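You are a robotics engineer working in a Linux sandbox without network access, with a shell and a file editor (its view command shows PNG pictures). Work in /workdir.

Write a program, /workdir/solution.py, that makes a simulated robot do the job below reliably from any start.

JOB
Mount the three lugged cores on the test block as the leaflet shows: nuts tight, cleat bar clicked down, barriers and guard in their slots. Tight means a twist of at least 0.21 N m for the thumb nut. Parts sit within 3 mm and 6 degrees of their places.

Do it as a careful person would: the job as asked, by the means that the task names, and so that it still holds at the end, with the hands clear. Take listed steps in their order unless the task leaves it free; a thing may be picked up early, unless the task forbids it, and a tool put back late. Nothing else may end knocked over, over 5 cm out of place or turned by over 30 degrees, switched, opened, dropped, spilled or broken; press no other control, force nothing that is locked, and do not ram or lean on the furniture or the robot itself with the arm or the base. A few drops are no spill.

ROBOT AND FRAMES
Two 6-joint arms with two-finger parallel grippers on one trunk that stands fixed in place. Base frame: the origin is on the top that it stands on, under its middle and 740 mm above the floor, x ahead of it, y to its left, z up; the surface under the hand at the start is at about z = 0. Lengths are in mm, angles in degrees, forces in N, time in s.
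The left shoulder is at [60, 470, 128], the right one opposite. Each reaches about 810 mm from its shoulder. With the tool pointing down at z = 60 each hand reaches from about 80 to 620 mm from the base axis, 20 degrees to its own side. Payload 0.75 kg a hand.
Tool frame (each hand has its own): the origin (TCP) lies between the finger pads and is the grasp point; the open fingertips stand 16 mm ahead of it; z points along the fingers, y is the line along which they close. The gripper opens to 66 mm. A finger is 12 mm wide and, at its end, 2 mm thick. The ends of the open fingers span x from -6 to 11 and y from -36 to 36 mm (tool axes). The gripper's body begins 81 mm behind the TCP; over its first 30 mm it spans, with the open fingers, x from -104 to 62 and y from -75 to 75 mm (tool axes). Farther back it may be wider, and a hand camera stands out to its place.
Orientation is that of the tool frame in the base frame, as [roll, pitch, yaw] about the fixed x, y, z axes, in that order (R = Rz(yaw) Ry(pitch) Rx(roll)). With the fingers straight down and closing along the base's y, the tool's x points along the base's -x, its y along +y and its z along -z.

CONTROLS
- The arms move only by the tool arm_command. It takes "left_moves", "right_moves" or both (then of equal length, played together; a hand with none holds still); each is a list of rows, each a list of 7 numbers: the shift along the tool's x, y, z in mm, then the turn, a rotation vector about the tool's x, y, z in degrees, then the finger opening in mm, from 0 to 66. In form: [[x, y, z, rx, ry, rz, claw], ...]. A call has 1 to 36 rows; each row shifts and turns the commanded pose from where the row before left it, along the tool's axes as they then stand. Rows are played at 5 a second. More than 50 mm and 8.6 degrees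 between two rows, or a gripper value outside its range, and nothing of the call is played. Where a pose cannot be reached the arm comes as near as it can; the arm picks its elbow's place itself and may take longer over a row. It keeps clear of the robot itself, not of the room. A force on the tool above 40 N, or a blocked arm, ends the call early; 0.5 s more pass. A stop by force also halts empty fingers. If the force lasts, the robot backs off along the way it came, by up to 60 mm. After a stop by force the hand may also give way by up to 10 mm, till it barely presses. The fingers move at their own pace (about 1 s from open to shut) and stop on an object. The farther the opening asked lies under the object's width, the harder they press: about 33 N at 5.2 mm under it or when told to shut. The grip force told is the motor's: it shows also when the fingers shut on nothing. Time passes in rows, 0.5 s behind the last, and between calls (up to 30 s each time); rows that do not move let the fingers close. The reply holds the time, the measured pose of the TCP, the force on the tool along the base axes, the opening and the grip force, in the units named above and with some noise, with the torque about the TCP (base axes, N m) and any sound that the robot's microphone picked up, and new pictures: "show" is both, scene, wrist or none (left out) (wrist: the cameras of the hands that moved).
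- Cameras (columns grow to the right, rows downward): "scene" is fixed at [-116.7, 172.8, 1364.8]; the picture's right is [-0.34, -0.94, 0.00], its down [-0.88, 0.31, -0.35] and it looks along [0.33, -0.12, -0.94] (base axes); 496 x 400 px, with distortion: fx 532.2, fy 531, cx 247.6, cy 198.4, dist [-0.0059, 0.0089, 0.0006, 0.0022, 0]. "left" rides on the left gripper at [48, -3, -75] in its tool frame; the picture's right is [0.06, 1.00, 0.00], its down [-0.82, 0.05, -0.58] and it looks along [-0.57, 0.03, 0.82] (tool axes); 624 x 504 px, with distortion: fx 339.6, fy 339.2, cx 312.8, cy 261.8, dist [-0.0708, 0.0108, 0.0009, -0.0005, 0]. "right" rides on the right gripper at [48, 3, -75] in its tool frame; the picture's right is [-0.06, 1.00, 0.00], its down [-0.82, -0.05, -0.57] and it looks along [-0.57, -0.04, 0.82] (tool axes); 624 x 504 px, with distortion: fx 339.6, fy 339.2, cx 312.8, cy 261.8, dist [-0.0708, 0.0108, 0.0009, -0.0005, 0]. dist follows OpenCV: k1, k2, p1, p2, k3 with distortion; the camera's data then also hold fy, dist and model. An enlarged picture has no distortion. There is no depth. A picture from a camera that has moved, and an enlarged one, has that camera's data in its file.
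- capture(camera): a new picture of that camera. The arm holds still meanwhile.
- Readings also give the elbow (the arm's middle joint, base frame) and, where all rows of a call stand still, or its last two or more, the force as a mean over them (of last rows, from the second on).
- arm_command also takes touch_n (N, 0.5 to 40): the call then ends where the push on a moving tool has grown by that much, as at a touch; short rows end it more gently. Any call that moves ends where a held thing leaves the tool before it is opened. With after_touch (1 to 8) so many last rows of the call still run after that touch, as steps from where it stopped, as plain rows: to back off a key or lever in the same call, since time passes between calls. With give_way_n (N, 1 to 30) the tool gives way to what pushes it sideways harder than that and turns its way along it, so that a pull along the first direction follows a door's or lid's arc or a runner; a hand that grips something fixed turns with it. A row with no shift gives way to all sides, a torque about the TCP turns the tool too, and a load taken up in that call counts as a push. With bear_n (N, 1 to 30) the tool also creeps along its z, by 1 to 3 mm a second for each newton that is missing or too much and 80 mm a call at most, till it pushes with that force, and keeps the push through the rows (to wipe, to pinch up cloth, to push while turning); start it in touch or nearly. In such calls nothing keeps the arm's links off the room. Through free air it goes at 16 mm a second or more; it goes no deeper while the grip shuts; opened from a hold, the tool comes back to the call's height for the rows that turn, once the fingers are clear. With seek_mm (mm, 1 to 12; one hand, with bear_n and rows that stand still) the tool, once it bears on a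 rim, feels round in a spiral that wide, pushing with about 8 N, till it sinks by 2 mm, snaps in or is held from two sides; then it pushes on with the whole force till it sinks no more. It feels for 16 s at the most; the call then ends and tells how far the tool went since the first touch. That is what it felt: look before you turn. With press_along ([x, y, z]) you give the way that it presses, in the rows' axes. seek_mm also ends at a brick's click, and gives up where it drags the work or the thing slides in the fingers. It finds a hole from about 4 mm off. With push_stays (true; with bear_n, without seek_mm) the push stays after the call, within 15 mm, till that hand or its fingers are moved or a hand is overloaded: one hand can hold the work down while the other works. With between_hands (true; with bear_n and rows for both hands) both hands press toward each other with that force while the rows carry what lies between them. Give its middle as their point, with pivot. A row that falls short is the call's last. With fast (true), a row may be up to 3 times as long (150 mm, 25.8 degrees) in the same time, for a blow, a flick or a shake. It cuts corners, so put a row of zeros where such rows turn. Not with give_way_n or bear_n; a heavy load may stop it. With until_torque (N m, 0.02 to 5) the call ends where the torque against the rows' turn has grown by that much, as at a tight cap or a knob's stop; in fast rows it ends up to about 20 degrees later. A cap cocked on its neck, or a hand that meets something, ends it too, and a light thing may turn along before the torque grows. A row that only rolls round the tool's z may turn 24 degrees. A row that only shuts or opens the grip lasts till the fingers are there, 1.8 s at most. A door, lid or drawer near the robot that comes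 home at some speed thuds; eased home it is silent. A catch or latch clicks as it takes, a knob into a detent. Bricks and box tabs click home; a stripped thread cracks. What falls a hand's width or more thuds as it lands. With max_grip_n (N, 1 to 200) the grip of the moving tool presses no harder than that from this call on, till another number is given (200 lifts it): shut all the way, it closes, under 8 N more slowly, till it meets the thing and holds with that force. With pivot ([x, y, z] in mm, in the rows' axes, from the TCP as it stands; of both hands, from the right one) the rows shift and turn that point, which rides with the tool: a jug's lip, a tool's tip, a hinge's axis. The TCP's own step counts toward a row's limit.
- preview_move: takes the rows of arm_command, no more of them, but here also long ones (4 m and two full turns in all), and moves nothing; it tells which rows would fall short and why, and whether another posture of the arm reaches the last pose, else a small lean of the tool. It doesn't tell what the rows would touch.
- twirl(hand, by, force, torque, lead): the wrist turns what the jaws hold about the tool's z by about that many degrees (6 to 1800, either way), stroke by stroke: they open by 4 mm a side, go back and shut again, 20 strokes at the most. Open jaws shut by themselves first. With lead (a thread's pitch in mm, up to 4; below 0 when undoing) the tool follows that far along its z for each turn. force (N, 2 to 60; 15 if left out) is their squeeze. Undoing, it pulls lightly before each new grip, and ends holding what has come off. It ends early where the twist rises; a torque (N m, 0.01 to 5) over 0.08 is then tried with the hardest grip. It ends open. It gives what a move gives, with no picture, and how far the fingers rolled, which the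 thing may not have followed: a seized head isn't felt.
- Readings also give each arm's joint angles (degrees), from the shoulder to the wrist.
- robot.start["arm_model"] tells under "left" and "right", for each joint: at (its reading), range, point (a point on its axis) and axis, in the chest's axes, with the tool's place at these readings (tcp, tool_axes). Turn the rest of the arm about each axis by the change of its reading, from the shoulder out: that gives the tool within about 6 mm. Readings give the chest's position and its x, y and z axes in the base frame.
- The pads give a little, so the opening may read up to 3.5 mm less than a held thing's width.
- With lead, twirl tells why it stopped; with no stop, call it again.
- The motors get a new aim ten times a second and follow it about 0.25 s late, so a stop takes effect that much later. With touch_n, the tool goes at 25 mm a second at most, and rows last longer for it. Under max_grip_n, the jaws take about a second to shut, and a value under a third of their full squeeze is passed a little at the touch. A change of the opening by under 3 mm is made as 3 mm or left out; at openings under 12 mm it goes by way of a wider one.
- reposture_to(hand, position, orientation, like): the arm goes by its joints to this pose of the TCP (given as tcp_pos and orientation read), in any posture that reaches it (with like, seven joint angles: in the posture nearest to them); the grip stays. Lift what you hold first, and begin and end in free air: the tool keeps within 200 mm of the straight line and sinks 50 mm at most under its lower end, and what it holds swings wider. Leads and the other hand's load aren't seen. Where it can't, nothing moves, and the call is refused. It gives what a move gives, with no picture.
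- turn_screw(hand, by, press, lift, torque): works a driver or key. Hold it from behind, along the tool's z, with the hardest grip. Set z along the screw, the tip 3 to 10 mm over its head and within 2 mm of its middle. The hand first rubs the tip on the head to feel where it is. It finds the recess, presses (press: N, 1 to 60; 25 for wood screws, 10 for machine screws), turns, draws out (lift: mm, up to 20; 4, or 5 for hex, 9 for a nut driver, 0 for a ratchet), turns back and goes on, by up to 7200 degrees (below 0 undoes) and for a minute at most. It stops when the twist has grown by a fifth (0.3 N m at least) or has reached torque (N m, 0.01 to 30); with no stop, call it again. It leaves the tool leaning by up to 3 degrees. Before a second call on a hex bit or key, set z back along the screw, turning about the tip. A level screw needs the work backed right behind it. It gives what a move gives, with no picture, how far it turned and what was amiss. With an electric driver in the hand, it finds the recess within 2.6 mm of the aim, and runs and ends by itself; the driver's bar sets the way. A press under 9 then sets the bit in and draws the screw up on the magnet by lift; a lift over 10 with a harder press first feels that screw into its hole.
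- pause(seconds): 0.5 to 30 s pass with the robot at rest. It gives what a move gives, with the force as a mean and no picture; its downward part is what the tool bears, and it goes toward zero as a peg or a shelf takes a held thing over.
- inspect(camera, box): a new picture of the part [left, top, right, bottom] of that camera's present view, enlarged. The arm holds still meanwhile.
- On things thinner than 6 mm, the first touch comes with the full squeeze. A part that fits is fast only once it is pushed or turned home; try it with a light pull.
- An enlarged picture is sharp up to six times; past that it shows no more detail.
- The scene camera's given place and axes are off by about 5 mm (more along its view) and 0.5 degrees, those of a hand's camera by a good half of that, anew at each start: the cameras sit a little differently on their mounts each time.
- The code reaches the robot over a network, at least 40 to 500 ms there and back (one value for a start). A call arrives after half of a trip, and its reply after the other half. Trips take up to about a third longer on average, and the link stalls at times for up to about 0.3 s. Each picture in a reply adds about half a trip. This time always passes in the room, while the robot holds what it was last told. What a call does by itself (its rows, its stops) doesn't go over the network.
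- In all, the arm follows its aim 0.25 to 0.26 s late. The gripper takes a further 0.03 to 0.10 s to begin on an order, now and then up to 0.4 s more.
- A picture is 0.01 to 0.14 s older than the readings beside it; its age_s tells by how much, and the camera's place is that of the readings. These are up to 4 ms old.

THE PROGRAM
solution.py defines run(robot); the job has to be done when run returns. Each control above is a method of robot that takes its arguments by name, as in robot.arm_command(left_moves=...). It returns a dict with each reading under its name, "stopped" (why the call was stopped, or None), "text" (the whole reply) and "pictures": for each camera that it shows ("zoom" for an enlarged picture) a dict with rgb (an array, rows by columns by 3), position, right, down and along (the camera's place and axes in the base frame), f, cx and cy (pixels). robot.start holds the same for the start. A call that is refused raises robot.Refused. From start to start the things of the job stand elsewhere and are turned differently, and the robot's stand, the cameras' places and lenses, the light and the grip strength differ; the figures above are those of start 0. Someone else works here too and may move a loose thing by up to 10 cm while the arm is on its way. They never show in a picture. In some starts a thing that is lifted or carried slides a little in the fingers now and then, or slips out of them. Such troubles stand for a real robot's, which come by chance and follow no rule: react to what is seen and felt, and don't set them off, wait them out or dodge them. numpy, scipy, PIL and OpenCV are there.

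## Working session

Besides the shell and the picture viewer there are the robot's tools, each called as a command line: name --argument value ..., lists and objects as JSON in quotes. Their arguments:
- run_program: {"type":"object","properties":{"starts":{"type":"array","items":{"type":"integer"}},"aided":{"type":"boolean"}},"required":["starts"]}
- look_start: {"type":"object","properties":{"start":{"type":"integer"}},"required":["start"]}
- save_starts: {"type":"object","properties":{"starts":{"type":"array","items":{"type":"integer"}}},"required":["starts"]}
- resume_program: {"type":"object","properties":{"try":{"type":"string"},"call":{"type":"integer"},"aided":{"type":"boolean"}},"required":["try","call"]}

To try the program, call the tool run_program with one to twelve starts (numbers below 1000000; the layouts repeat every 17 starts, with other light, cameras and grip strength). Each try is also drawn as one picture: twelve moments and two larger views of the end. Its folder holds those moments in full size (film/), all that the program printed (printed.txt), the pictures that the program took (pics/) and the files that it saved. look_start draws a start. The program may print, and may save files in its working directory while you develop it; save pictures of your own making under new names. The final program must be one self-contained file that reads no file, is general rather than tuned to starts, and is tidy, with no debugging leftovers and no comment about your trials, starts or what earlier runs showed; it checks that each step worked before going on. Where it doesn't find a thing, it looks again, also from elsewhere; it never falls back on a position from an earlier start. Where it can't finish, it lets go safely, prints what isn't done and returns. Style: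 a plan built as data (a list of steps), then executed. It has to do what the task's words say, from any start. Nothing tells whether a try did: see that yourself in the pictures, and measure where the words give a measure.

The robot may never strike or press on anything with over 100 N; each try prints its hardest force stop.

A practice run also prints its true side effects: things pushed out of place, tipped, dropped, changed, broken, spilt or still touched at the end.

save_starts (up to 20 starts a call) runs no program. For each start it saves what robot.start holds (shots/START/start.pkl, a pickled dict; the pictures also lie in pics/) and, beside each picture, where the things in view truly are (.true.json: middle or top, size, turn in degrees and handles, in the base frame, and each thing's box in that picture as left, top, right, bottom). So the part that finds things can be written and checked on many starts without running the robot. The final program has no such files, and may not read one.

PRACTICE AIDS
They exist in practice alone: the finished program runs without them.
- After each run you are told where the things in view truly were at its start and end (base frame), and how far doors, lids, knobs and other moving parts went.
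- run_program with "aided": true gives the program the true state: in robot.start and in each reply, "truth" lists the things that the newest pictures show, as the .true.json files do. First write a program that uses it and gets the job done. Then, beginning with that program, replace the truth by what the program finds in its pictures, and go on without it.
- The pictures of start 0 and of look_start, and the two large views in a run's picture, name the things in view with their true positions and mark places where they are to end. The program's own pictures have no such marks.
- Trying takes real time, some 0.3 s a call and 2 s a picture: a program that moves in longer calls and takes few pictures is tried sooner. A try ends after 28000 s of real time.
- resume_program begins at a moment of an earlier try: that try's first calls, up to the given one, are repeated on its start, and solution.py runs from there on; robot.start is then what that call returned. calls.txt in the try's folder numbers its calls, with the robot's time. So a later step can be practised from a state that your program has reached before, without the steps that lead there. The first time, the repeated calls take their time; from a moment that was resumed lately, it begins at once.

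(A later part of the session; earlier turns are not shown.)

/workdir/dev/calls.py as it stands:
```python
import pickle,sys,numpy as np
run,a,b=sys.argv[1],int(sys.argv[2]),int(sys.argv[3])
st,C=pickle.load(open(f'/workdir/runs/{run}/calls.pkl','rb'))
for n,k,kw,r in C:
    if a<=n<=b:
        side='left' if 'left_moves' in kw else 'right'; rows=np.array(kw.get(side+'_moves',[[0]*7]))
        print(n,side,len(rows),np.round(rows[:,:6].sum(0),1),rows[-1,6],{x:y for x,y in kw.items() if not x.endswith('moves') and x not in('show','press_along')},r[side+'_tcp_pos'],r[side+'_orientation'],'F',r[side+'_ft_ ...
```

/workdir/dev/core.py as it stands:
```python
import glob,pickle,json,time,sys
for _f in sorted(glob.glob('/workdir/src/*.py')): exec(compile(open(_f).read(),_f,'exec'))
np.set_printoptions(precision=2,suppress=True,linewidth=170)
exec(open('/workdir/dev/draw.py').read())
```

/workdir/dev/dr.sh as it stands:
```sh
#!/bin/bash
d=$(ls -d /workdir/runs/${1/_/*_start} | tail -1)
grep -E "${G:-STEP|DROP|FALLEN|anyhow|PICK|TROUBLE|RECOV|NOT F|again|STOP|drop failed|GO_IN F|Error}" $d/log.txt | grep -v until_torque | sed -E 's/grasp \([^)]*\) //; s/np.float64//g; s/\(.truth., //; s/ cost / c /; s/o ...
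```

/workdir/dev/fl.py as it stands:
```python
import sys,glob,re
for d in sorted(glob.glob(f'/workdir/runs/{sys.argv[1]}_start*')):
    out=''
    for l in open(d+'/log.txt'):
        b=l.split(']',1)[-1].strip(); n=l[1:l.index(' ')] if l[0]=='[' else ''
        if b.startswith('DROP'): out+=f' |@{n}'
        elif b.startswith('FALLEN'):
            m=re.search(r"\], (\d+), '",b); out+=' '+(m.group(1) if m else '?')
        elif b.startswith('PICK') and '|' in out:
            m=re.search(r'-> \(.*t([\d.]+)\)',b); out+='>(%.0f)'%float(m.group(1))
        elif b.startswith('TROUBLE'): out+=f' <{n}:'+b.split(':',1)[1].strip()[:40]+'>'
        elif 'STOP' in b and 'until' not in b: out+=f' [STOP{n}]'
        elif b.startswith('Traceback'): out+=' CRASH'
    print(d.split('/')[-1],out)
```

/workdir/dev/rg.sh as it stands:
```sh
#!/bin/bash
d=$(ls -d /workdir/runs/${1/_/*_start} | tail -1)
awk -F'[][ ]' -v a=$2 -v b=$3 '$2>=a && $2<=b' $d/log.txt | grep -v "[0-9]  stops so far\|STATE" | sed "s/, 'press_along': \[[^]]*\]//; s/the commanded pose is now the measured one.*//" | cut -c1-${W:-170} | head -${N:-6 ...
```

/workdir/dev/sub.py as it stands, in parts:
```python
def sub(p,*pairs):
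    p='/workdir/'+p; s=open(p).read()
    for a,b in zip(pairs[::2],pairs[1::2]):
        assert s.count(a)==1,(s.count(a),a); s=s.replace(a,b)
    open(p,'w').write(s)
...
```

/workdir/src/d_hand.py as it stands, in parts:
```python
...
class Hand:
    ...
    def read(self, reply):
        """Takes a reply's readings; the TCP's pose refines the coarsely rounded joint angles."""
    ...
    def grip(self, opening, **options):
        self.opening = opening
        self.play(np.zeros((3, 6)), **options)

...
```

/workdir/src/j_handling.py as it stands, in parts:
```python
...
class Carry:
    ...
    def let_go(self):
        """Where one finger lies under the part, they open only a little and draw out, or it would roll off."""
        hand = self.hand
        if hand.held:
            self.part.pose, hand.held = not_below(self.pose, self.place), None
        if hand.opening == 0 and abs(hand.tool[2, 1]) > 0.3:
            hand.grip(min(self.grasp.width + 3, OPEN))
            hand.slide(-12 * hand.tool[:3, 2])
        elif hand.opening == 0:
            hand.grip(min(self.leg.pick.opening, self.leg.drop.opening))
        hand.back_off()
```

```bash
cd /workdir && W=210 N=22 dev/rg.sh 056_212 226 243; python3 dev/calls.py 056_start212 236 243 120; W=210 N=22 dev/rg.sh 056_212 345 360;  python3 dev/calls.py 056_start212 355 361 120
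```

```text
[228 528]  anyhow blue core* [223, 225, 228] 70 (343.8 294.2 19.0 | 51.1 t178.4) 279 300
[228 528] FALLEN blue core (355.0 263.6 16.0) -> (343.8 294.2 18.4 | 51.1 t178.4) True ('truth', [343.0, 294.0, 9.0], 180, '(344.0 294.3 10.9)')
[228 528] PICK blue core left grasp (-2.3 -5.0 -4.3 7.9 7.9 89.8) cost 1.0 4.7 open 40 26 (343.8 294.2 18.4 | 51.1 t178.4) -> (285.0 277.1 16.6 | 30.0 t130.0) RELAY
[230 547]  part (-0.4 -0.3 0.3 0.3 0.1 0.2) 71 84
[232 549]  part (-0.0 0.0 -0.2 0.2 0.2 -0.1) 70 83
[235 554]  settled 2 el 114 (-0.4 0.1 -1.2) (0.2 0.2 -0.3)
[236 555]  lowered 0.1 True F [0.4, -1.5, 3.2]
[240 561]  hold (-1.1 0.2 0.1 -0.1 -0.8 0.4) 58 73 w 17.6
[241 564]   arm_command left [335.6, 293.0, 105.3]  17 STOP stopped in row 5 (left hand): the held thing left the tool; 
[241 564] TROUBLE in play : the blue core slipped out of the fingers
[243 568] again the blue core slipped out of the fingers
236 left 6 [ 0.   1.9 14.3  0.   0.   0. ] 40.0 {} [346.9, 291.7, 21.0] [-171.2, -1.3, 106.1] F [0.4, -1.5, 3.2] T [0.12, 0.09, 0.04] w 40.0 
237 left 3 [0. 0. 0. 0. 0. 0.] 0.0 {} [347.0, 291.7, 20.9] [-171.1, -1.0, 105.9] F [1.9, -1.7, 4.8] T [0.14, 0.01, 0.04] w 17.6 
238 left 7 [ -4.2   0.9 -31.6  -1.3  -1.   -0.3] 0.0 {} [346.5, 292.5, 41.3] [-170.9, -1.2, 105.9] F [-1.8, 0.1, -7.3] T [-0.09, -0.09, -0.06] w 17.6 
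239 left 7 [  1.6  -4.  -33.1  -0.   -0.   -0.3] 0.0 {} [347.2, 293.5, 74.4] [-171.2, -1.4, 106.4] F [-1.8, 0.4, -6.3] T [-0.09, -0.15, -0.1] w 17.6 
241 left 17 [  7.3 -90.2 -10.7 -46.3   3.7 -19.3] 0.0 {} [335.6, 293.0, 105.3] [-175.0, -6.1, 108.4] F [-2.4, 0.3, -1.0] T [-0.12, -0.07, 0.04] w 0.0 stopped in row 5 (left hand): the held thing left the tool; the commanded pose is now the measured one
242 left 3 [0. 0. 0. 0. 0. 0.] 26.0 {} [335.6, 293.0, 105.4] [-175.0, -6.1, 108.4] F [-1.0, 1.7, -1.3] T [-0.1, -0.05, 0.0] w 25.9 
243 left 11 [  4.4  -3.6 -60.4  -0.6  -0.7  -0.5] 26.0 {} [334.5, 292.9, 159.1] [-174.9, -6.1, 108.6] F [1.9, -0.2, -4.0] T [-0.01, 0.16, -0.14] w 25.9 
[345 851] PICK red core left grasp (6.7 -5.0 20.7 -110.4 -110.4 29.6) cost 1.5 4.2 open 40 26 (208.3 246.3 5.9 | 88.6 t46.2) -> (210.0 240.0 -0.2 | 90.0 t0.0) RELAY
[347 862]  part (0.1 -0.0 -1.3 -0.0 -0.0 -0.2) 68 81
[349 864]  part (-0.2 -0.2 -0.1 0.1 0.0 0.0) 68 82
[354 872]  settled 4 el 122 (-0.4 0.5 -0.9) (0.4 0.1 0.0)
[356 874]  lowered -1.2 True F [-0.2, -1.8, 3.9]
[359 880]   arm_command left [215.6, 238.8, 73.5]  7 STOP stopped in row 6 (left hand): the held thing left the tool; 
[359 880] TROUBLE in play : the red core slipped out of the fingers
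355 left 6 [-0.3 -3.9 13.8  0.   0.   0. ] 40.0 {} [215.8, 237.5, 26.0] [163.3, -1.7, 178.1] F [1.8, -2.6, 3.6] T [0.04, 0.12, 0.02] w 39.4 
356 left 2 [ 0.1 -0.4  2.7  0.   0.   0. ] 40.0 {} [215.9, 238.0, 23.3] [163.4, -1.7, 178.0] F [-0.2, -1.8, 3.9] T [0.06, 0.11, 0.06] w 39.4 
357 left 3 [0. 0. 0. 0. 0. 0.] 0.0 {} [215.8, 238.6, 22.2] [163.1, -1.8, 178.1] F [-0.3, -0.9, 3.4] T [-0.12, -0.13, -0.08] w 17.9 
358 left 7 [ -2.8   2.6 -29.9   1.3  -0.8  -0.1] 0.0 {} [215.1, 239.7, 45.7] [162.9, -1.8, 178.5] F [-1.4, 0.0, -6.1] T [-0.14, -0.12, 0.04] w 17.9 
359 left 7 [  1.    9.7 -31.9  -0.   -0.   -0.1] 0.0 {} [215.6, 238.8, 73.5] [163.1, -1.7, 178.6] F [0.1, -0.7, 0.3] T [0.08, 0.11, -0.06] w 0.0 stopped in row 6 (left hand): the held thing left the tool; the commanded pose is now the measured one
360 left 3 [0. 0. 0. 0. 0. 0.] 26.0 {} [215.3, 238.8, 73.5] [163.1, -1.8, 178.6] F [-0.1, -0.4, -2.0] T [-0.14, -0.15, 0.05] w 25.9 
361 left 11 [  0.5  14.7 -58.    0.8  -0.4  -0. ] 26.0 {} [215.1, 238.7, 127.2] [162.8, -1.9, 178.6] F [-0.9, -0.1, -6.6] T [-0.11, -0.18, 0.06] w 25.9 
```

run_program --starts '[210,211,213,214]' --aided true

```text
start 210: the program crashed; ended at 1284 s after 575 calls; force stops 0; side effects: lug yellow is still touched; picture: runs/057_start210/film.png
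truly, at the start (base frame, mm): lugged core middle [117.0, -71.0, 9.0], turned -160.0 degrees; lugged core middle [287.0, 130.0, 9.0], turned -113.0 degrees; lugged core middle [141.0, 217.0, 9.0], turned -141.0 degrees; phase barrier middle [393.0, -321.0, 42.0], turned -93.0 degrees; phase barrier middle [389.0, -380.0, 42.0], turned -93.0 degrees; terminal guard middle [485.0, 112.0, 47.0], turned 96.0 degrees; thumb nut middle [118.0, -270.0, 9.0], turned -132.0 degrees; thumb nut middle [244.0, -332.0, 9.0], turned -119.0 degrees; thumb nut middle [490.0, -160.0, 9.0], turned 18.0 degrees; cleat bar middle [336.0, -243.0, 12.0], turned 1.0 degrees; slotted plywood holder middle [391.0, -350.0, 13.0], turned -93.0 degrees; leaflet middle [662.0, -147.0, 133.0], turned -96.0 degrees
truly, at the end (base frame, mm): lugged core middle [261.0, -493.0, 268.0], turned -91.0 degrees; lugged core middle [289.0, 148.0, 9.0], turned -86.0 degrees; lugged core middle [279.0, 314.0, 9.0], turned -149.0 degrees; phase barrier middle [393.0, -321.0, 42.0], turned -93.0 degrees; phase barrier middle [389.0, -380.0, 42.0], turned -93.0 degrees; terminal guard middle [485.0, 112.0, 47.0], turned 96.0 degrees; thumb nut middle [118.0, -270.0, 9.0], turned -132.0 degrees; thumb nut middle [244.0, -332.0, 9.0], turned -119.0 degrees; thumb nut middle [490.0, -160.0, 9.0], turned 18.0 degrees; cleat bar middle [336.0, -243.0, 12.0], turned 1.0 degrees; slotted plywood holder middle [391.0, -350.0, 13.0], turned -93.0 degrees
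Traceback (most recent call last):
  File "<string>", line 10, in run
  File "/workdir/src/i_routes.py", line 68, in free_places
    places.append((gap(place, part.pose)[0] / 1000 + 1.5 * crowded, place))
                   ~~~^^^^^^^^^^^^^^^^^^
  File "/workdir/src/a_geometry.py", line 93, in gap
    twist = between(a, b)
  File "/workdir/src/a_geometry.py", line 88, in between
    return to_twist(inverse(a) @ b)
                    ~~~~~~~~~~~^~~
ValueError: matmul: Input operand 1 does not have enough dimensions (has 0, gufunc core with signature (n?,k),(k,m?)->(n?,m?) requires 1)

start 211: the program ran to its end; ended at 564 s after 205 calls; force stops 0; side effects: none; picture: runs/057_start211/film.png
truly, at the start (base frame, mm): lugged core middle [482.0, 135.0, 9.0], turned -14.0 degrees; lugged core middle [202.0, 175.0, 9.0], turned -9.0 degrees; lugged core middle [409.0, 277.0, 9.0], turned 60.0 degrees; phase barrier middle [347.0, -92.0, 42.0], turned -78.0 degrees; phase barrier middle [360.0, -151.0, 42.0], turned -78.0 degrees; terminal guard middle [493.0, 498.0, 47.0], turned -22.0 degrees; thumb nut middle [450.0, -250.0, 9.0], turned -6.0 degrees; thumb nut middle [191.0, -178.0, 9.0], turned 143.0 degrees; thumb nut middle [144.0, 77.0, 9.0], turned 9.0 degrees; cleat bar middle [136.0, -302.0, 12.0], turned -47.0 degrees; slotted plywood holder middle [353.0, -121.0, 13.0], turned -78.0 degrees; leaflet middle [650.0, 77.0, 133.0], turned -89.0 degrees
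truly, at the end (base frame, mm): lugged core middle [482.0, 135.0, 9.0], turned -14.0 degrees; lugged core middle [202.0, 175.0, 9.0], turned -9.0 degrees; lugged core middle [378.0, 358.0, 10.0], turned -120.0 degrees; phase barrier middle [347.0, -92.0, 42.0], turned -78.0 degrees; phase barrier middle [360.0, -151.0, 42.0], turned -78.0 degrees; terminal guard middle [493.0, 498.0, 47.0], turned -22.0 degrees; thumb nut middle [450.0, -250.0, 9.0], turned -6.0 degrees; thumb nut middle [191.0, -178.0, 9.0], turned 143.0 degrees; thumb nut middle [144.0, 77.0, 9.0], turned 9.0 degrees; cleat bar middle [136.0, -302.0, 12.0], turned -47.0 degrees; leaflet middle [650.0, 77.0, 133.0], turned -89.0 degrees

start 213: the program crashed; ended at 1202 s after 567 calls; force stops 0; side effects: lug yellow is still touched; picture: runs/057_start213/film.png
truly, at the start (base frame, mm): lugged core middle [502.0, -45.0, 9.0], turned -14.0 degrees; lugged core middle [132.0, 189.0, 9.0], turned -92.0 degrees; lugged core middle [168.0, 303.0, 9.0], turned -106.0 degrees; phase barrier middle [367.0, -182.0, 42.0], turned -92.0 degrees; phase barrier middle [364.0, -242.0, 42.0], turned -92.0 degrees; terminal guard middle [491.0, 401.0, 47.0], turned -109.0 degrees; thumb nut middle [169.0, 1.0, 9.0], turned 164.0 degrees; thumb nut middle [269.0, -226.0, 9.0], turned -24.0 degrees; thumb nut middle [43.0, -243.0, 9.0], turned -2.0 degrees; cleat bar middle [469.0, -293.0, 12.0], turned 77.0 degrees; slotted plywood holder middle [365.0, -212.0, 13.0], turned -92.0 degrees; leaflet middle [650.0, 20.0, 133.0], turned -90.0 degrees
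truly, at the end (base frame, mm): lugged core middle [265.0, -493.0, 255.0], turned -91.0 degrees; lugged core middle [337.0, 474.0, 9.0], turned -149.0 degrees; lugged core middle [178.0, 284.0, 9.0], turned -89.0 degrees; phase barrier middle [367.0, -182.0, 42.0], turned -92.0 degrees; phase barrier middle [364.0, -242.0, 42.0], turned -92.0 degrees; terminal guard middle [491.0, 401.0, 47.0], turned -109.0 degrees; thumb nut middle [169.0, 1.0, 9.0], turned 164.0 degrees; thumb nut middle [269.0, -226.0, 9.0], turned -24.0 degrees; thumb nut middle [43.0, -243.0, 9.0], turned -2.0 degrees; cleat bar middle [469.0, -293.0, 12.0], turned 77.0 degrees; slotted plywood holder middle [365.0, -212.0, 13.0], turned -92.0 degrees
Traceback (most recent call last):
  File "<string>", line 10, in run
  File "/workdir/src/i_routes.py", line 68, in free_places
    places.append((gap(place, part.pose)[0] / 1000 + 1.5 * crowded, place))
                   ~~~^^^^^^^^^^^^^^^^^^
  File "/workdir/src/a_geometry.py", line 93, in gap
    twist = between(a, b)
  File "/workdir/src/a_geometry.py", line 88, in between
    return to_twist(inverse(a) @ b)
                    ~~~~~~~~~~~^~~
ValueError: matmul: Input operand 1 does not have enough dimensions (has 0, gufunc core with signature (n?,k),(k,m?)->(n?,m?) requires 1)

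start 214: the program ran to its end; ended at 931 s after 318 calls; force stops 0; side effects: none; picture: runs/057_start214/film.png
truly, at the start (base frame, mm): lugged core middle [252.0, 126.0, 9.0], turned -53.0 degrees; lugged core middle [116.0, 271.0, 9.0], turned 40.0 degrees; lugged core middle [251.0, 280.0, 9.0], turned -5.0 degrees; phase barrier middle [276.0, -302.0, 42.0], turned -85.0 degrees; phase barrier middle [281.0, -361.0, 42.0], turned -85.0 degrees; terminal guard middle [408.0, 197.0, 47.0], turned -108.0 degrees; thumb nut middle [78.0, -46.0, 9.0], turned 147.0 degrees; thumb nut middle [34.0, -331.0, 9.0], turned -93.0 degrees; thumb nut middle [10.0, -115.0, 9.0], turned 70.0 degrees; cleat bar middle [386.0, -501.0, 12.0], turned 134.0 degrees; leaflet middle [518.0, -183.0, 133.0], turned -83.0 degrees; slotted plywood holder middle [278.0, -331.0, 13.0], turned -85.0 degrees
truly, at the end (base frame, mm): lugged core middle [213.0, 51.0, 9.0], turned -96.0 degrees; lugged core middle [133.0, 230.0, 9.0], turned -58.0 degrees; lugged core middle [280.0, 408.0, 9.0], turned 79.0 degrees; phase barrier middle [276.0, -302.0, 42.0], turned -85.0 degrees; phase barrier middle [281.0, -361.0, 42.0], turned -85.0 degrees; terminal guard middle [408.0, 197.0, 47.0], turned -108.0 degrees; thumb nut middle [78.0, -46.0, 9.0], turned 147.0 degrees; thumb nut middle [34.0, -331.0, 9.0], turned -93.0 degrees; thumb nut middle [10.0, -115.0, 9.0], turned 70.0 degrees; cleat bar middle [386.0, -501.0, 12.0], turned 134.0 degrees; slotted plywood holder middle [278.0, -331.0, 13.0], turned -85.0 degrees; leaflet middle [518.0, -183.0, 133.0], turned -83.0 degrees
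```

```bash
cd /workdir && python3 dev/fl.py 057
```

```text
057_start210  |@74 135>(100) 103>(35) 45>(0) 0>(0) <190:the right arm can't reach that far>>(0) |@304 103>(100) 103>(35) 0>(0) |@416 180>(130) 180>(130) 135>(100) 103>(35) 0 CRASH
057_start211  |@75 135>(100) 135>(100) 103>(35) 103>(100) 103
057_start213  |@74 0>(0) <101:the right arm can't reach that far>>(0) |@225 ? 103>(35) <253:the fingers didn't close on the blue cor> ? ? 103>(35) 103 ?>(35) 0 ?>(0) |@401 90 ?>(35) [STOP435] <435:the red core slipped out of the fingers> 103 ?>(100) 103 ?>(35) 45 ?>(0) 0 CRASH
057_start214  |@101 103>(100) 103>(35) 45>(0) 0>(0) |@217 0>(0) |@243 103>(35) 0>(0) |@294 0>(0) [STOP314] <314:the yellow core slipped out of the finge>
```

```bash
cd /workdir && G="FALLEN|PICK|TROUBLE|again|RIGHTED|anyhow" W=170 N=90 dev/dr.sh 057_211 140 210 | sed -E 's/PICK [a-z]* core //' | cut -c1-150; echo; G="FALLEN|PICK|TROUBLE|again|RIGHTED|anyhow" W=170 N=90 dev/dr.sh 057_213 225 350 | sed -E 's/PICK [a-z]* core //' | cut -c1-150
```

```text
146  anyhow red core* [141, 143, 146] 71 (373 365 9 | -119 t107.4) 258 345
146 FALLEN red core (370 359 11.7) -> (373 365 11 | -119 t107.4) True [376.0, 351.0, 10.0], 103
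148 left c 4 3 (373 365 11 | -119 t107.4) -> (367 396 7 | 60 t35.0) RELAY
176  anyhow red core* [172, 174, 176] 71 (370 406 10 | 56 t116.3) 249 340
176 FALLEN red core (368 400 14.0) -> (370 406 12 | 56 t116.3) True [382.0, 405.0, 10.0], 103
178 left c 0 0 (370 406 12 | 56 t116.3) -> (366 353 13 | 60 t100.0) RELAY
205  anyhow red core* [200, 202, 205] 71 (367 358 8 | 61 t103.5) 269 344
205 FALLEN red core (370 360 11.8) -> (367 358 11 | 61 t103.5) True [378.0, 358.0, 10.0], 103
205 RIGHTED True (367 358 11 | 61 t103.5)

237 FALLEN yellow core (296 -623 16.0) -> None False [([266.0, -493.0, 255.0], 25), ([92.0, 234.0, 10.0], 103), ([222.0, 336.0, 9.0], 0)])
243  anyhow blue core* [239, 241, 243] 70 (75 236 14 | -23 t117.5) 243 297
243 FALLEN blue core (76 209 16.0) -> (75 236 13 | -23 t117.5) True [92.0, 234.0, 10.0], 103
243 left c 6 4 (75 236 13 | -23 t117.5) -> (290 244 7 | -90 t35.0) RELAY
253 TROUBLE in pick_up : the fingers didn't close on the blue core
256 again the fingers didn't close on the blue core
264 FALLEN blue core (80 232 9.6) -> None True [([266.0, -493.0, 255.0], 25), ([213.0, 629.0, 10.0], 103), ([222.0, 336.0, 9.0], 0)])
274 FALLEN yellow core (296 -623 16.0) -> None False [([266.0, -493.0, 255.0], 25), ([213.0, 629.0, 10.0], 103), ([222.0, 336.0, 9.0], 0)])
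302  anyhow blue core* [298, 300, 302] 70 (201 639 11 | 67 t102.6) 279 335
302 FALLEN blue core (225 618 16.0) -> (201 639 11 | 67 t102.6) True [213.0, 629.0, 10.0], 103
302 left c 2 3 (201 639 11 | 67 t102.6) -> (330 524 7 | 90 t35.0) RELAY
330  anyhow blue core* [325, 327, 330] 71 (329 516 12 | 91 t114.8) 278 339
330 FALLEN blue core (329 519 14.0) -> (329 516 12 | 91 t114.8) True [344.0, 505.0, 10.0], 103
344 FALLEN yellow core (296 -623 16.0) -> None False [([266.0, -493.0, 255.0], 24), ([344.0, 505.0, 10.0], 103), ([222.0, 336.0, 9.0], 0)])
344 left c 5 4 (329 516 12 | 91 t114.8) -> (326 477 7 | -150 t35.0) RELAY
```

```bash
cd /workdir && W=190 N=22 dev/rg.sh 057_213 243 256; python3 dev/calls.py 057_start213 249 256 120; cd dev; python3 show.py 057_213 241 245 247 n=3 z=0.8
```

```text
[243 490]  anyhow blue core* [239, 241, 243] 70 (75.8 236.0 14.5 | -23.8 t117.5) 243 297
[243 490] FALLEN blue core (76.6 209.3 16.0) -> (75.8 236.0 13.0 | -23.8 t117.5) True ('truth', [92.0, 234.0, 10.0], 103, '(81.9 233.3 9.6)')
[243 490] PICK blue core left grasp (-11.7 24.0 11.1 68.4 89.3 78.7) cost 6.5 4.8 open 22 28 (75.8 236.0 13.0 | -23.8 t117.5) -> (290.0 244.3 7.8 | -90.0 t35.0) RELAY
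[245 512]  part (0.3 -1.1 -1.1 0.1 -0.0 -0.1) 63 76
[247 513]  part (-0.3 -0.2 -0.2 0.0 -0.0 -0.3) 63 76
[251 519]  settled 3 el 121 (-0.2 -0.1 -0.4) (0.3 -0.0 0.1)
[252 522]  lowered 3.9 True F [2.1, -4.5, 11.9]
[253 523] TROUBLE in pick_up : the fingers didn't close on the blue core
[256 529] again the fingers didn't close on the blue core
249 left 5 [ 1.8  1.6 -0.2  0.1 -0.3 -0.3] 22.0 {} [98.2, 240.6, 38.3] [-144.3, -11.1, 55.3] F [-0.9, -2.7, 3.3] T [0.12, -0.06, 0.08] w 21.5 
250 left 5 [0.1 0.4 0.1 0.  0.  0. ] 22.0 {} [97.9, 239.3, 38.2] [-144.2, -11.1, 55.3] F [-1.3, -2.3, 3.2] T [0.14, 0.08, 0.13] w 21.5 
251 left 5 [0.9 0.2 0.1 0.  0.  0. ] 22.0 {} [98.7, 240.6, 37.4] [-144.1, -11.1, 55.3] F [-1.3, -1.8, 2.2] T [0.16, 0.04, 0.09] w 21.5 
252 left 10 [-4.9 15.2 21.4  0.   0.   0. ] 22.0 {} [99.9, 240.7, 14.1] [-144.4, -10.9, 55.4] F [2.1, -4.5, 11.9] T [0.3, -0.06, -0.04] w 21.2 
253 left 3 [0. 0. 0. 0. 0. 0.] 0.0 {} [99.7, 241.1, 13.3] [-144.5, -10.9, 55.6] F [1.4, -2.8, 11.5] T [0.15, -0.03, -0.06] w 18.0 
254 left 3 [0. 0. 0. 0. 0. 0.] 17.0 {} [99.6, 241.3, 13.4] [-144.4, -10.9, 55.6] F [-0.4, -2.2, 11.5] T [0.14, -0.06, -0.02] w 18.6 
255 left 6 [ -0.6  -0.1 -14.5   0.    0.    0. ] 17.0 {} [102.0, 239.5, 19.9] [-143.6, -11.4, 54.9] F [-3.2, 4.4, -2.2] T [-0.21, -0.01, 0.05] w 18.6 
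256 left 11 [ 11.1 -33.4 -45.8  -0.3  -0.2  -0.4] 17.0 {} [102.7, 240.1, 73.6] [-143.2, -11.7, 54.9] F [-0.8, -0.9, -6.5] T [-0.26, -0.02, -0.03] w 18.6 
```

```bash
cd /workdir && cat > /tmp/e3.py <<'E'
exec(open('/workdir/dev/sub.py').read())
sub('src/j_handling.py','hand.grip(min(self.grasp.width + 3, OPEN))','hand.grip(min(hand.width + 5, OPEN))')
E
python3 /tmp/e3.py; cat > solution.py <<'E'
exec(open('/workdir/dev/harness.py').read())
exec(open('/workdir/dev/slips.py').read()); SPAN[0]=(5,36)
E
```

```text
(no output)
```

run_program --starts '[227,228,229,230,231,232]' --aided true

```text
start 227: the program ran to its end; ended at 3729 s after 1246 calls; force stops 0; side effects: none; picture: runs/058_start227/film.png
truly, at the start (base frame, mm): lugged core middle [117.0, -71.0, 9.0], turned -160.0 degrees; lugged core middle [287.0, 130.0, 9.0], turned -113.0 degrees; lugged core middle [141.0, 217.0, 9.0], turned -141.0 degrees; phase barrier middle [393.0, -321.0, 42.0], turned -93.0 degrees; phase barrier middle [389.0, -380.0, 42.0], turned -93.0 degrees; terminal guard middle [485.0, 112.0, 47.0], turned 96.0 degrees; thumb nut middle [118.0, -270.0, 9.0], turned -132.0 degrees; thumb nut middle [244.0, -332.0, 9.0], turned -119.0 degrees; thumb nut middle [490.0, -160.0, 9.0], turned 18.0 degrees; cleat bar middle [336.0, -243.0, 12.0], turned 1.0 degrees; slotted plywood holder middle [391.0, -350.0, 13.0], turned -93.0 degrees; leaflet middle [662.0, -147.0, 133.0], turned -96.0 degrees
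truly, at the end (base frame, mm): lugged core middle [306.0, -100.0, 41.0], turned -90.0 degrees; lugged core middle [308.0, -175.0, 41.0], turned -90.0 degrees; lugged core middle [307.0, -25.0, 41.0], turned -90.0 degrees; phase barrier middle [371.0, -65.0, 42.0], turned -90.0 degrees; phase barrier middle [389.0, -380.0, 42.0], turned -93.0 degrees; terminal guard middle [485.0, 112.0, 47.0], turned 96.0 degrees; thumb nut middle [370.0, -175.0, 45.0], turned -167.0 degrees; thumb nut middle [370.0, -100.0, 45.0], turned -165.0 degrees; thumb nut middle [370.0, -25.0, 45.0], turned -23.0 degrees; cleat bar middle [265.0, -100.0, 63.0], turned 90.0 degrees; slotted plywood holder middle [391.0, -350.0, 13.0], turned -93.0 degrees
Stopped: the barrier is no longer where it was. Not done: barrier between red and yellow; barrier between yellow and blue; guard in its slots.

start 228: the program ran to its end; ended at 3476 s after 1216 calls; force stops 0; side effects: none; picture: runs/058_start228/film.png
truly, at the start (base frame, mm): lugged core middle [482.0, 135.0, 9.0], turned -14.0 degrees; lugged core middle [202.0, 175.0, 9.0], turned -9.0 degrees; lugged core middle [409.0, 277.0, 9.0], turned 60.0 degrees; phase barrier middle [347.0, -92.0, 42.0], turned -78.0 degrees; phase barrier middle [360.0, -151.0, 42.0], turned -78.0 degrees; terminal guard middle [493.0, 498.0, 47.0], turned -22.0 degrees; thumb nut middle [450.0, -250.0, 9.0], turned -6.0 degrees; thumb nut middle [191.0, -178.0, 9.0], turned 143.0 degrees; thumb nut middle [144.0, 77.0, 9.0], turned 9.0 degrees; cleat bar middle [136.0, -302.0, 12.0], turned -47.0 degrees; slotted plywood holder middle [353.0, -121.0, 13.0], turned -78.0 degrees; leaflet middle [650.0, 77.0, 133.0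], turned -89.0 degrees
truly, at the end (base frame, mm): lugged core middle [308.0, 100.0, 41.0], turned -90.0 degrees; lugged core middle [306.0, 25.0, 41.0], turned -90.0 degrees; phase barrier middle [371.0, 137.0, 42.0], turned -90.0 degrees; phase barrier middle [371.0, 63.0, 42.0], turned -90.0 degrees; terminal guard middle [370.0, 100.0, 59.0], turned -90.0 degrees; thumb nut middle [370.0, 25.0, 45.0], turned -27.0 degrees; thumb nut middle [370.0, 100.0, 45.0], turned -20.0 degrees; cleat bar middle [265.0, 100.0, 63.0], turned -90.0 degrees

start 229: the program ran to its end; ended at 3062 s after 1144 calls; force stops 0; side effects: none; picture: runs/058_start229/film.png
truly, at the start (base frame, mm): lugged core middle [370.0, 201.0, 9.0], turned -75.0 degrees; lugged core middle [332.0, 270.0, 9.0], turned -95.0 degrees; lugged core middle [207.0, 412.0, 9.0], turned 133.0 degrees; phase barrier middle [286.0, -214.0, 42.0], turned -110.0 degrees; phase barrier middle [266.0, -270.0, 42.0], turned -110.0 degrees; terminal guard middle [495.0, 391.0, 47.0], turned 74.0 degrees; thumb nut middle [204.0, -11.0, 9.0], turned 15.0 degrees; thumb nut middle [162.0, -244.0, 9.0], turned -93.0 degrees; thumb nut middle [172.0, -149.0, 9.0], turned 83.0 degrees; cleat bar middle [481.0, -97.0, 12.0], turned 71.0 degrees; slotted plywood holder middle [276.0, -242.0, 13.0], turned -110.0 degrees; leaflet middle [665.0, -6.0, 133.0], turned -89.0 degrees
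truly, at the end (base frame, mm): lugged core middle [307.0, 0.0, 41.0], turned -89.0 degrees; lugged core middle [308.0, -75.0, 41.0], turned -90.0 degrees; lugged core middle [307.0, 76.0, 41.0], turned -90.0 degrees; phase barrier middle [371.0, 38.0, 42.0], turned -90.0 degrees; phase barrier middle [370.0, -38.0, 42.0], turned -90.0 degrees; terminal guard middle [371.0, -1.0, 59.0], turned 90.0 degrees; thumb nut middle [370.0, 75.0, 45.0], turned 140.0 degrees; thumb nut middle [370.0, -75.0, 45.0], turned -158.0 degrees; thumb nut middle [370.0, 0.0, 45.0], turned -26.0 degrees; cleat bar middle [265.0, 0.0, 63.0], turned 90.0 degrees; slotted plywood holder middle [276.0, -242.0, 13.0], turned -110.0 degrees

start 230: the program ran to its end; ended at 2499 s after 884 calls; force stops 0; side effects: none; picture: runs/058_start230/film.png
truly, at the start (base frame, mm): lugged core middle [502.0, -45.0, 9.0], turned -14.0 degrees; lugged core middle [132.0, 189.0, 9.0], turned -92.0 degrees; lugged core middle [168.0, 303.0, 9.0], turned -106.0 degrees; phase barrier middle [367.0, -182.0, 42.0], turned -92.0 degrees; phase barrier middle [364.0, -242.0, 42.0], turned -92.0 degrees; terminal guard middle [491.0, 401.0, 47.0], turned -109.0 degrees; thumb nut middle [169.0, 1.0, 9.0], turned 164.0 degrees; thumb nut middle [269.0, -226.0, 9.0], turned -24.0 degrees; thumb nut middle [43.0, -243.0, 9.0], turned -2.0 degrees; cleat bar middle [469.0, -293.0, 12.0], turned 77.0 degrees; slotted plywood holder middle [365.0, -212.0, 13.0], turned -92.0 degrees; leaflet middle [650.0, 20.0, 133.0], turned -90.0 degrees
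truly, at the end (base frame, mm): lugged core middle [307.0, 0.0, 41.0], turned -89.0 degrees; lugged core middle [307.0, -75.0, 41.0], turned -91.0 degrees; lugged core middle [308.0, 75.0, 41.0], turned -90.0 degrees; phase barrier middle [504.0, -85.0, 2.0], turned -170.0 degrees; phase barrier middle [364.0, -242.0, 42.0], turned -92.0 degrees; terminal guard middle [491.0, 401.0, 47.0], turned -109.0 degrees; thumb nut middle [370.0, -75.0, 45.0], turned 5.0 degrees; thumb nut middle [370.0, 75.0, 45.0], turned 23.0 degrees; thumb nut middle [370.0, 0.0, 45.0], turned 175.0 degrees; cleat bar middle [265.0, 0.0, 63.0], turned 90.0 degrees; slotted plywood holder middle [365.0, -212.0, 13.0], turned -92.0 degrees
Stopped: neither hand can get at the fallen barrier. Not done: barrier between red and yellow; barrier between yellow and blue; guard in its slots.

start 231: the program ran to its end; ended at 3248 s after 1154 calls; force stops 0; side effects: none; picture: runs/058_start231/film.png
truly, at the start (base frame, mm): lugged core middle [252.0, 126.0, 9.0], turned -53.0 degrees; lugged core middle [116.0, 271.0, 9.0], turned 40.0 degrees; lugged core middle [251.0, 280.0, 9.0], turned -5.0 degrees; phase barrier middle [276.0, -302.0, 42.0], turned -85.0 degrees; phase barrier middle [281.0, -361.0, 42.0], turned -85.0 degrees; terminal guard middle [408.0, 197.0, 47.0], turned -108.0 degrees; thumb nut middle [78.0, -46.0, 9.0], turned 147.0 degrees; thumb nut middle [34.0, -331.0, 9.0], turned -93.0 degrees; thumb nut middle [10.0, -115.0, 9.0], turned 70.0 degrees; cleat bar middle [386.0, -501.0, 12.0], turned 134.0 degrees; leaflet middle [518.0, -183.0, 133.0], turned -83.0 degrees; slotted plywood holder middle [278.0, -331.0, 13.0], turned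 -85.0 degrees
truly, at the end (base frame, mm): lugged core middle [206.0, -100.0, 41.0], turned -90.0 degrees; lugged core middle [207.0, -175.0, 41.0], turned -90.0 degrees; lugged core middle [207.0, -25.0, 41.0], turned -90.0 degrees; phase barrier middle [271.0, -62.0, 42.0], turned -91.0 degrees; phase barrier middle [270.0, -138.0, 42.0], turned -90.0 degrees; terminal guard middle [271.0, -101.0, 59.0], turned -90.0 degrees; thumb nut middle [270.0, -25.0, 45.0], turned 120.0 degrees; thumb nut middle [270.0, -175.0, 45.0], turned -177.0 degrees; thumb nut middle [270.0, -100.0, 45.0], turned 54.0 degrees; cleat bar middle [165.0, -100.0, 63.0], turned -90.0 degrees; slotted plywood holder middle [278.0, -331.0, 13.0], turned -85.0 degrees; leaflet middle [518.0, -183.0, 133.0], turned -83.0 degrees

start 232: the program ran to its end; ended at 3157 s after 1222 calls; force stops 0; side effects: none; picture: runs/058_start232/film.png
truly, at the start (base frame, mm): lugged core middle [302.0, 289.0, 9.0], turned -76.0 degrees; lugged core middle [458.0, 513.0, 9.0], turned -108.0 degrees; lugged core middle [133.0, 91.0, 9.0], turned 54.0 degrees; phase barrier middle [372.0, -120.0, 42.0], turned -85.0 degrees; phase barrier middle [377.0, -180.0, 42.0], turned -85.0 degrees; terminal guard middle [475.0, 320.0, 47.0], turned 95.0 degrees; thumb nut middle [161.0, -168.0, 9.0], turned -142.0 degrees; thumb nut middle [490.0, -70.0, 9.0], turned 51.0 degrees; thumb nut middle [306.0, -252.0, 9.0], turned 137.0 degrees; cleat bar middle [426.0, -353.0, 12.0], turned 179.0 degrees; slotted plywood holder middle [375.0, -150.0, 13.0], turned -85.0 degrees; leaflet middle [643.0, 87.0, 133.0], turned -88.0 degrees
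truly, at the end (base frame, mm): lugged core middle [308.0, 101.0, 41.0], turned -90.0 degrees; lugged core middle [307.0, 25.0, 41.0], turned -90.0 degrees; lugged core middle [308.0, 175.0, 41.0], turned -90.0 degrees; phase barrier middle [372.0, -120.0, 42.0], turned -85.0 degrees; phase barrier middle [377.0, -180.0, 42.0], turned -85.0 degrees; terminal guard middle [505.0, 330.0, 35.0], turned 77.0 degrees; thumb nut middle [370.0, 100.0, 45.0], turned -4.0 degrees; thumb nut middle [370.0, 175.0, 45.0], turned 81.0 degrees; thumb nut middle [301.0, 70.0, 25.0], turned -167.0 degrees; cleat bar middle [426.0, -353.0, 12.0], turned 179.0 degrees; slotted plywood holder middle [375.0, -150.0, 13.0], turned -85.0 degrees
Stopped: neither hand can get at the fallen thumb nut. Not done: thumb nut tight on the blue core; cleat bar clicked down; barrier between red and yellow; barrier between yellow and blue; guard in its slots.
```

```bash
cd /workdir; python3 dev/sm.py 058 4000 | sed -E 's/<[0-9]+:the [a-z ]* slipped out of the fingers>/~/g; s/\[[0-9]+ heard: thud[^]]*\]//g' | cut -c1-900
```

```text
058_start227 |red@30 L ~ |red@74 Lr+ Lr+ Lr <141:the red core is no longer where it was> |red@142 Lr+ Lr+ Lr+ Lr+ Lr+ Lr+ Lr [STOP342] ~ |red@344 L+ |yell@385 R ~ |yell@403 Rr+ R <453:the fingers met something on the way to the > |yell@454 R+ |blue@490 Lr  ~ |blue@509 Lr+ R+ |nut@581 R ~ |nut@600 R+ T |nut@722 R ~ |nut@740 R+ T |nut@850 R ~ |nut@870 R+ T |clea@998 R ~ |clea@1015 Rr+ Rr+ R+ |barr@1125 R ~ |barr@1143 Rr <1165:the fingers didn't close on the barrier> |barr@1167 Rr <1179:the barrier is no longer where it was> |barr@1180 Rr <1192:the barrier is no longer where it was> |barr@1193 Rr <1205:the barrier is no longer where it was> |barr@1206 Rr <1218:the barrier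 is no longer where it was> |barr@1219 Rr <1231:the barrier is no longer where it was> |barr@1232 Rr <1244:the barrier is no longer where it was>
058_start228 |red@30 L ~ |red@115 Lr+ Lr+ Lr+ Lr+ L+ |yell@266 L ~ |yell@287 |blue@302 Lr  ~ |blue@320 L+ |nut@360 L ~ |nut@384 T |nut@460 R ~ |nut@482 R+ T |nut@595 R ~ |nut@614 R+ T |clea@726 R ~ |clea@743 R+ |barr@786 Rr ~ |barr@802 Rr+ L+ |barr@882 R ~ |barr@901 Rr+ Lr <946:the barrier is no longer where it was> |barr@947 Lr+ Lr+ Lr+ L+ |guar@1109 L  ~ |guar@1133 L+ L+
058_start229 |red@29 Lr  ~ |red@73 Lr+ L+ |yell@140 L ~ |yell@155 L+ |blue@199 L ~ |blue@215 L+ |nut@258 L ~ |nut@279 Lr+ Lr+ Lr+ L+ T |nut@482 R ~ |nut@502 R+ T |nut@610 R ~ |nut@631 R+ T |clea@743 R ~ |clea@767 Lr+ L+ |barr@838 R  ~ |barr@855 Rr+ Rr+ R+ |barr@971 R ~ |barr@989 Rr+ R+ |guar@1073 L ~ |guar@1094 L+
058_start230 |red@30 L ~ |red@82 L <94:the red core is no longer where it was> |red@95 L-+ |yell@144 R ~ |yell@169 Rr+ R+ |blue@240 Lr ~ |blue@258 Lr+ L+ |nut@325 L ~ |nut@347 R+ T |nut@459 R  ~ |nut@480 R+ T |nut@603 Rr  ~ |nut@623 Rr+ Rr+ R+ T |clea@788 R ~ |clea@804 R+ |barr@848 R  ~ |barr@866 <881:neither hand can get at the fallen barrier> |barr@881 <884:neither hand can get at the fallen barrier>
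058_start231 |red@29 L ~ |red@147 L+ |yell@186 Lr ~ |yell@205 Lr+ R+ |blue@272 Lr <279:the blue core is no longer where it was> |blue@280 Lr  ~ |blue@303 Lr+ R+ |nut@369 R ~ |nut@396 T |nut@475 R ~ |nut@493 R+ T |nut@609 R ~ |nut@630 R+ T |clea@749 R ~ |clea@769 Rr+ R+ |barr@844 R ~ |barr@860 R+ |barr@905 R ~ |barr@923 Rr+ R+ |guar@1013 L  ~ |guar@1037 Lr+ L-+
058_start232 |red@28 L ~ |red@311 L----+ |yell@433 L  ~ |yell@466 Lr+ L+ |blue@547 L  ~ |blue@580 Lr+ L+ |nut@669 L ~ |nut@734 L+ T |nut@876 R ~ |nut@919 Lr+ Rr+ L+ T |nut@1117 R ~ |nut@1162 <1198:neither hand can get at the fallen thumb nut> |nut@1198 <1221:neither hand can get at the fallen thumb nut>
```

```bash
cd /workdir && W=170 N=40 dev/rg.sh 058_227 1141 1193; cd dev; python3 show.py 058_227 1149 1151 1153 1172 1174 1176 n=3 z=0.8 2>&1 | tail -1; ls ../runs/058_start227/p | sed 's/.pkl//' | sort -n | awk '$1>1140 && $1<1195' | tr '\n' ' '
```

```text
[1141 3331] DROP barrier (369.8 -59.9 65.9 | -89.4 t0.3)
[1142 3332] TROUBLE in move : the barrier slipped out of the fingers
[1143 3336] STEP barrier between red and yellow
[1153 3370]  anyhow barrier* [1147, 1150, 1153] 75 (336.1 -53.2 39.6 | 114.9 t90.0) 93 141
[1153 3370] FALLEN barrier (387.3 -60.1 16.0) -> (395.9 -52.3 39.5 | 66.8 t90.0) True ('truth', [370.0, -65.0, 42.0], 6, '(366.0 -52.8 39.5)')
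[1153 3370] PICK barrier right grasp (4.3 -14.7 30.0 15.7 -119.3 -119.3) cost 0.7 0.5 open 66.0 66.0 (395.9 -52.3 39.5 | 66.8 t90.0) -> (401.7 -134.8 46.8 | 90.5 t90.0) R
[1155 3403]  part (0.9 0.4 -0.0 -0.2 0.4 0.0) 28 28
[1157 3405]  part (-1.0 -0.4 -0.0 -0.0 0.0 -0.0) 28 28
[1162 3415]  settled 4 el 73 (-0.5 -0.1 -0.7) (-0.3 0.4 0.3)
[1164 3420]  lowered -0.7 True F [2.5, 4.0, 7.0]
[1165 3422] TROUBLE in pick_up : the fingers didn't close on the barrier
[1167 3428] STEP barrier between red and yellow
[1177 3462]  anyhow barrier* [1171, 1174, 1177] 76 (370.3 -46.0 14.9 | -89.4 t20.0) 95 144
[1177 3462] FALLEN barrier (366.0 -52.6 39.6) -> (370.3 -46.0 14.9 | -89.4 t20.0) True ('truth', [371.0, -65.0, 42.0], 6, '(370.6 -56.2 43.0)')
[1177 3462] PICK barrier right grasp (0.0 3.0 58.0 -127.3 127.3 0.0) cost 3.0 0.5 open 18 18 (370.3 -46.0 14.9 | -89.4 t20.0) -> (372.4 -210.0 11.8 | -89.5 t0.0) RELAY
[1179 3473] TROUBLE in sight_part : the barrier is no longer where it was
[1180 3477] STEP barrier between red and yellow
[1190 3511]  anyhow barrier* [1184, 1187, 1190] 76 (370.7 -66.9 71.4 | -88.2 t159.3) 96 147
[1190 3511] FALLEN barrier (370.6 -56.2 43.0) -> (370.2 -45.8 15.4 | 90.7 t20.7) True ('truth', [371.0, -65.0, 42.0], 6, '(370.4 -56.3 43.4)')
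[1190 3511] PICK barrier right grasp (-0.0 -3.0 58.0 127.3 127.3 -0.0) cost 3.1 0.5 open 18 18 (370.2 -45.8 15.4 | 90.7 t20.7) -> (372.4 -210.0 11.8 | 90.5 t0.0) RELAY
[1192 3525] TROUBLE in sight_part : the barrier is no longer where it was
[1193 3528] STEP barrier between red and yellow
FileNotFoundError: [Errno 2] No such file or directory: '/workdir/runs/058_start227/p/1149.pkl'
1147 1150 1153 1155 1157 1171 1174 1177 1179 1184 1187 1190 1192 
```

```bash
cd /workdir/dev; python3 show.py 058_227 1147 1150 1153 1171 1174 1177 n=3 s=2 crop=160,40,460,300 && echo ok
```

```text
ok
```

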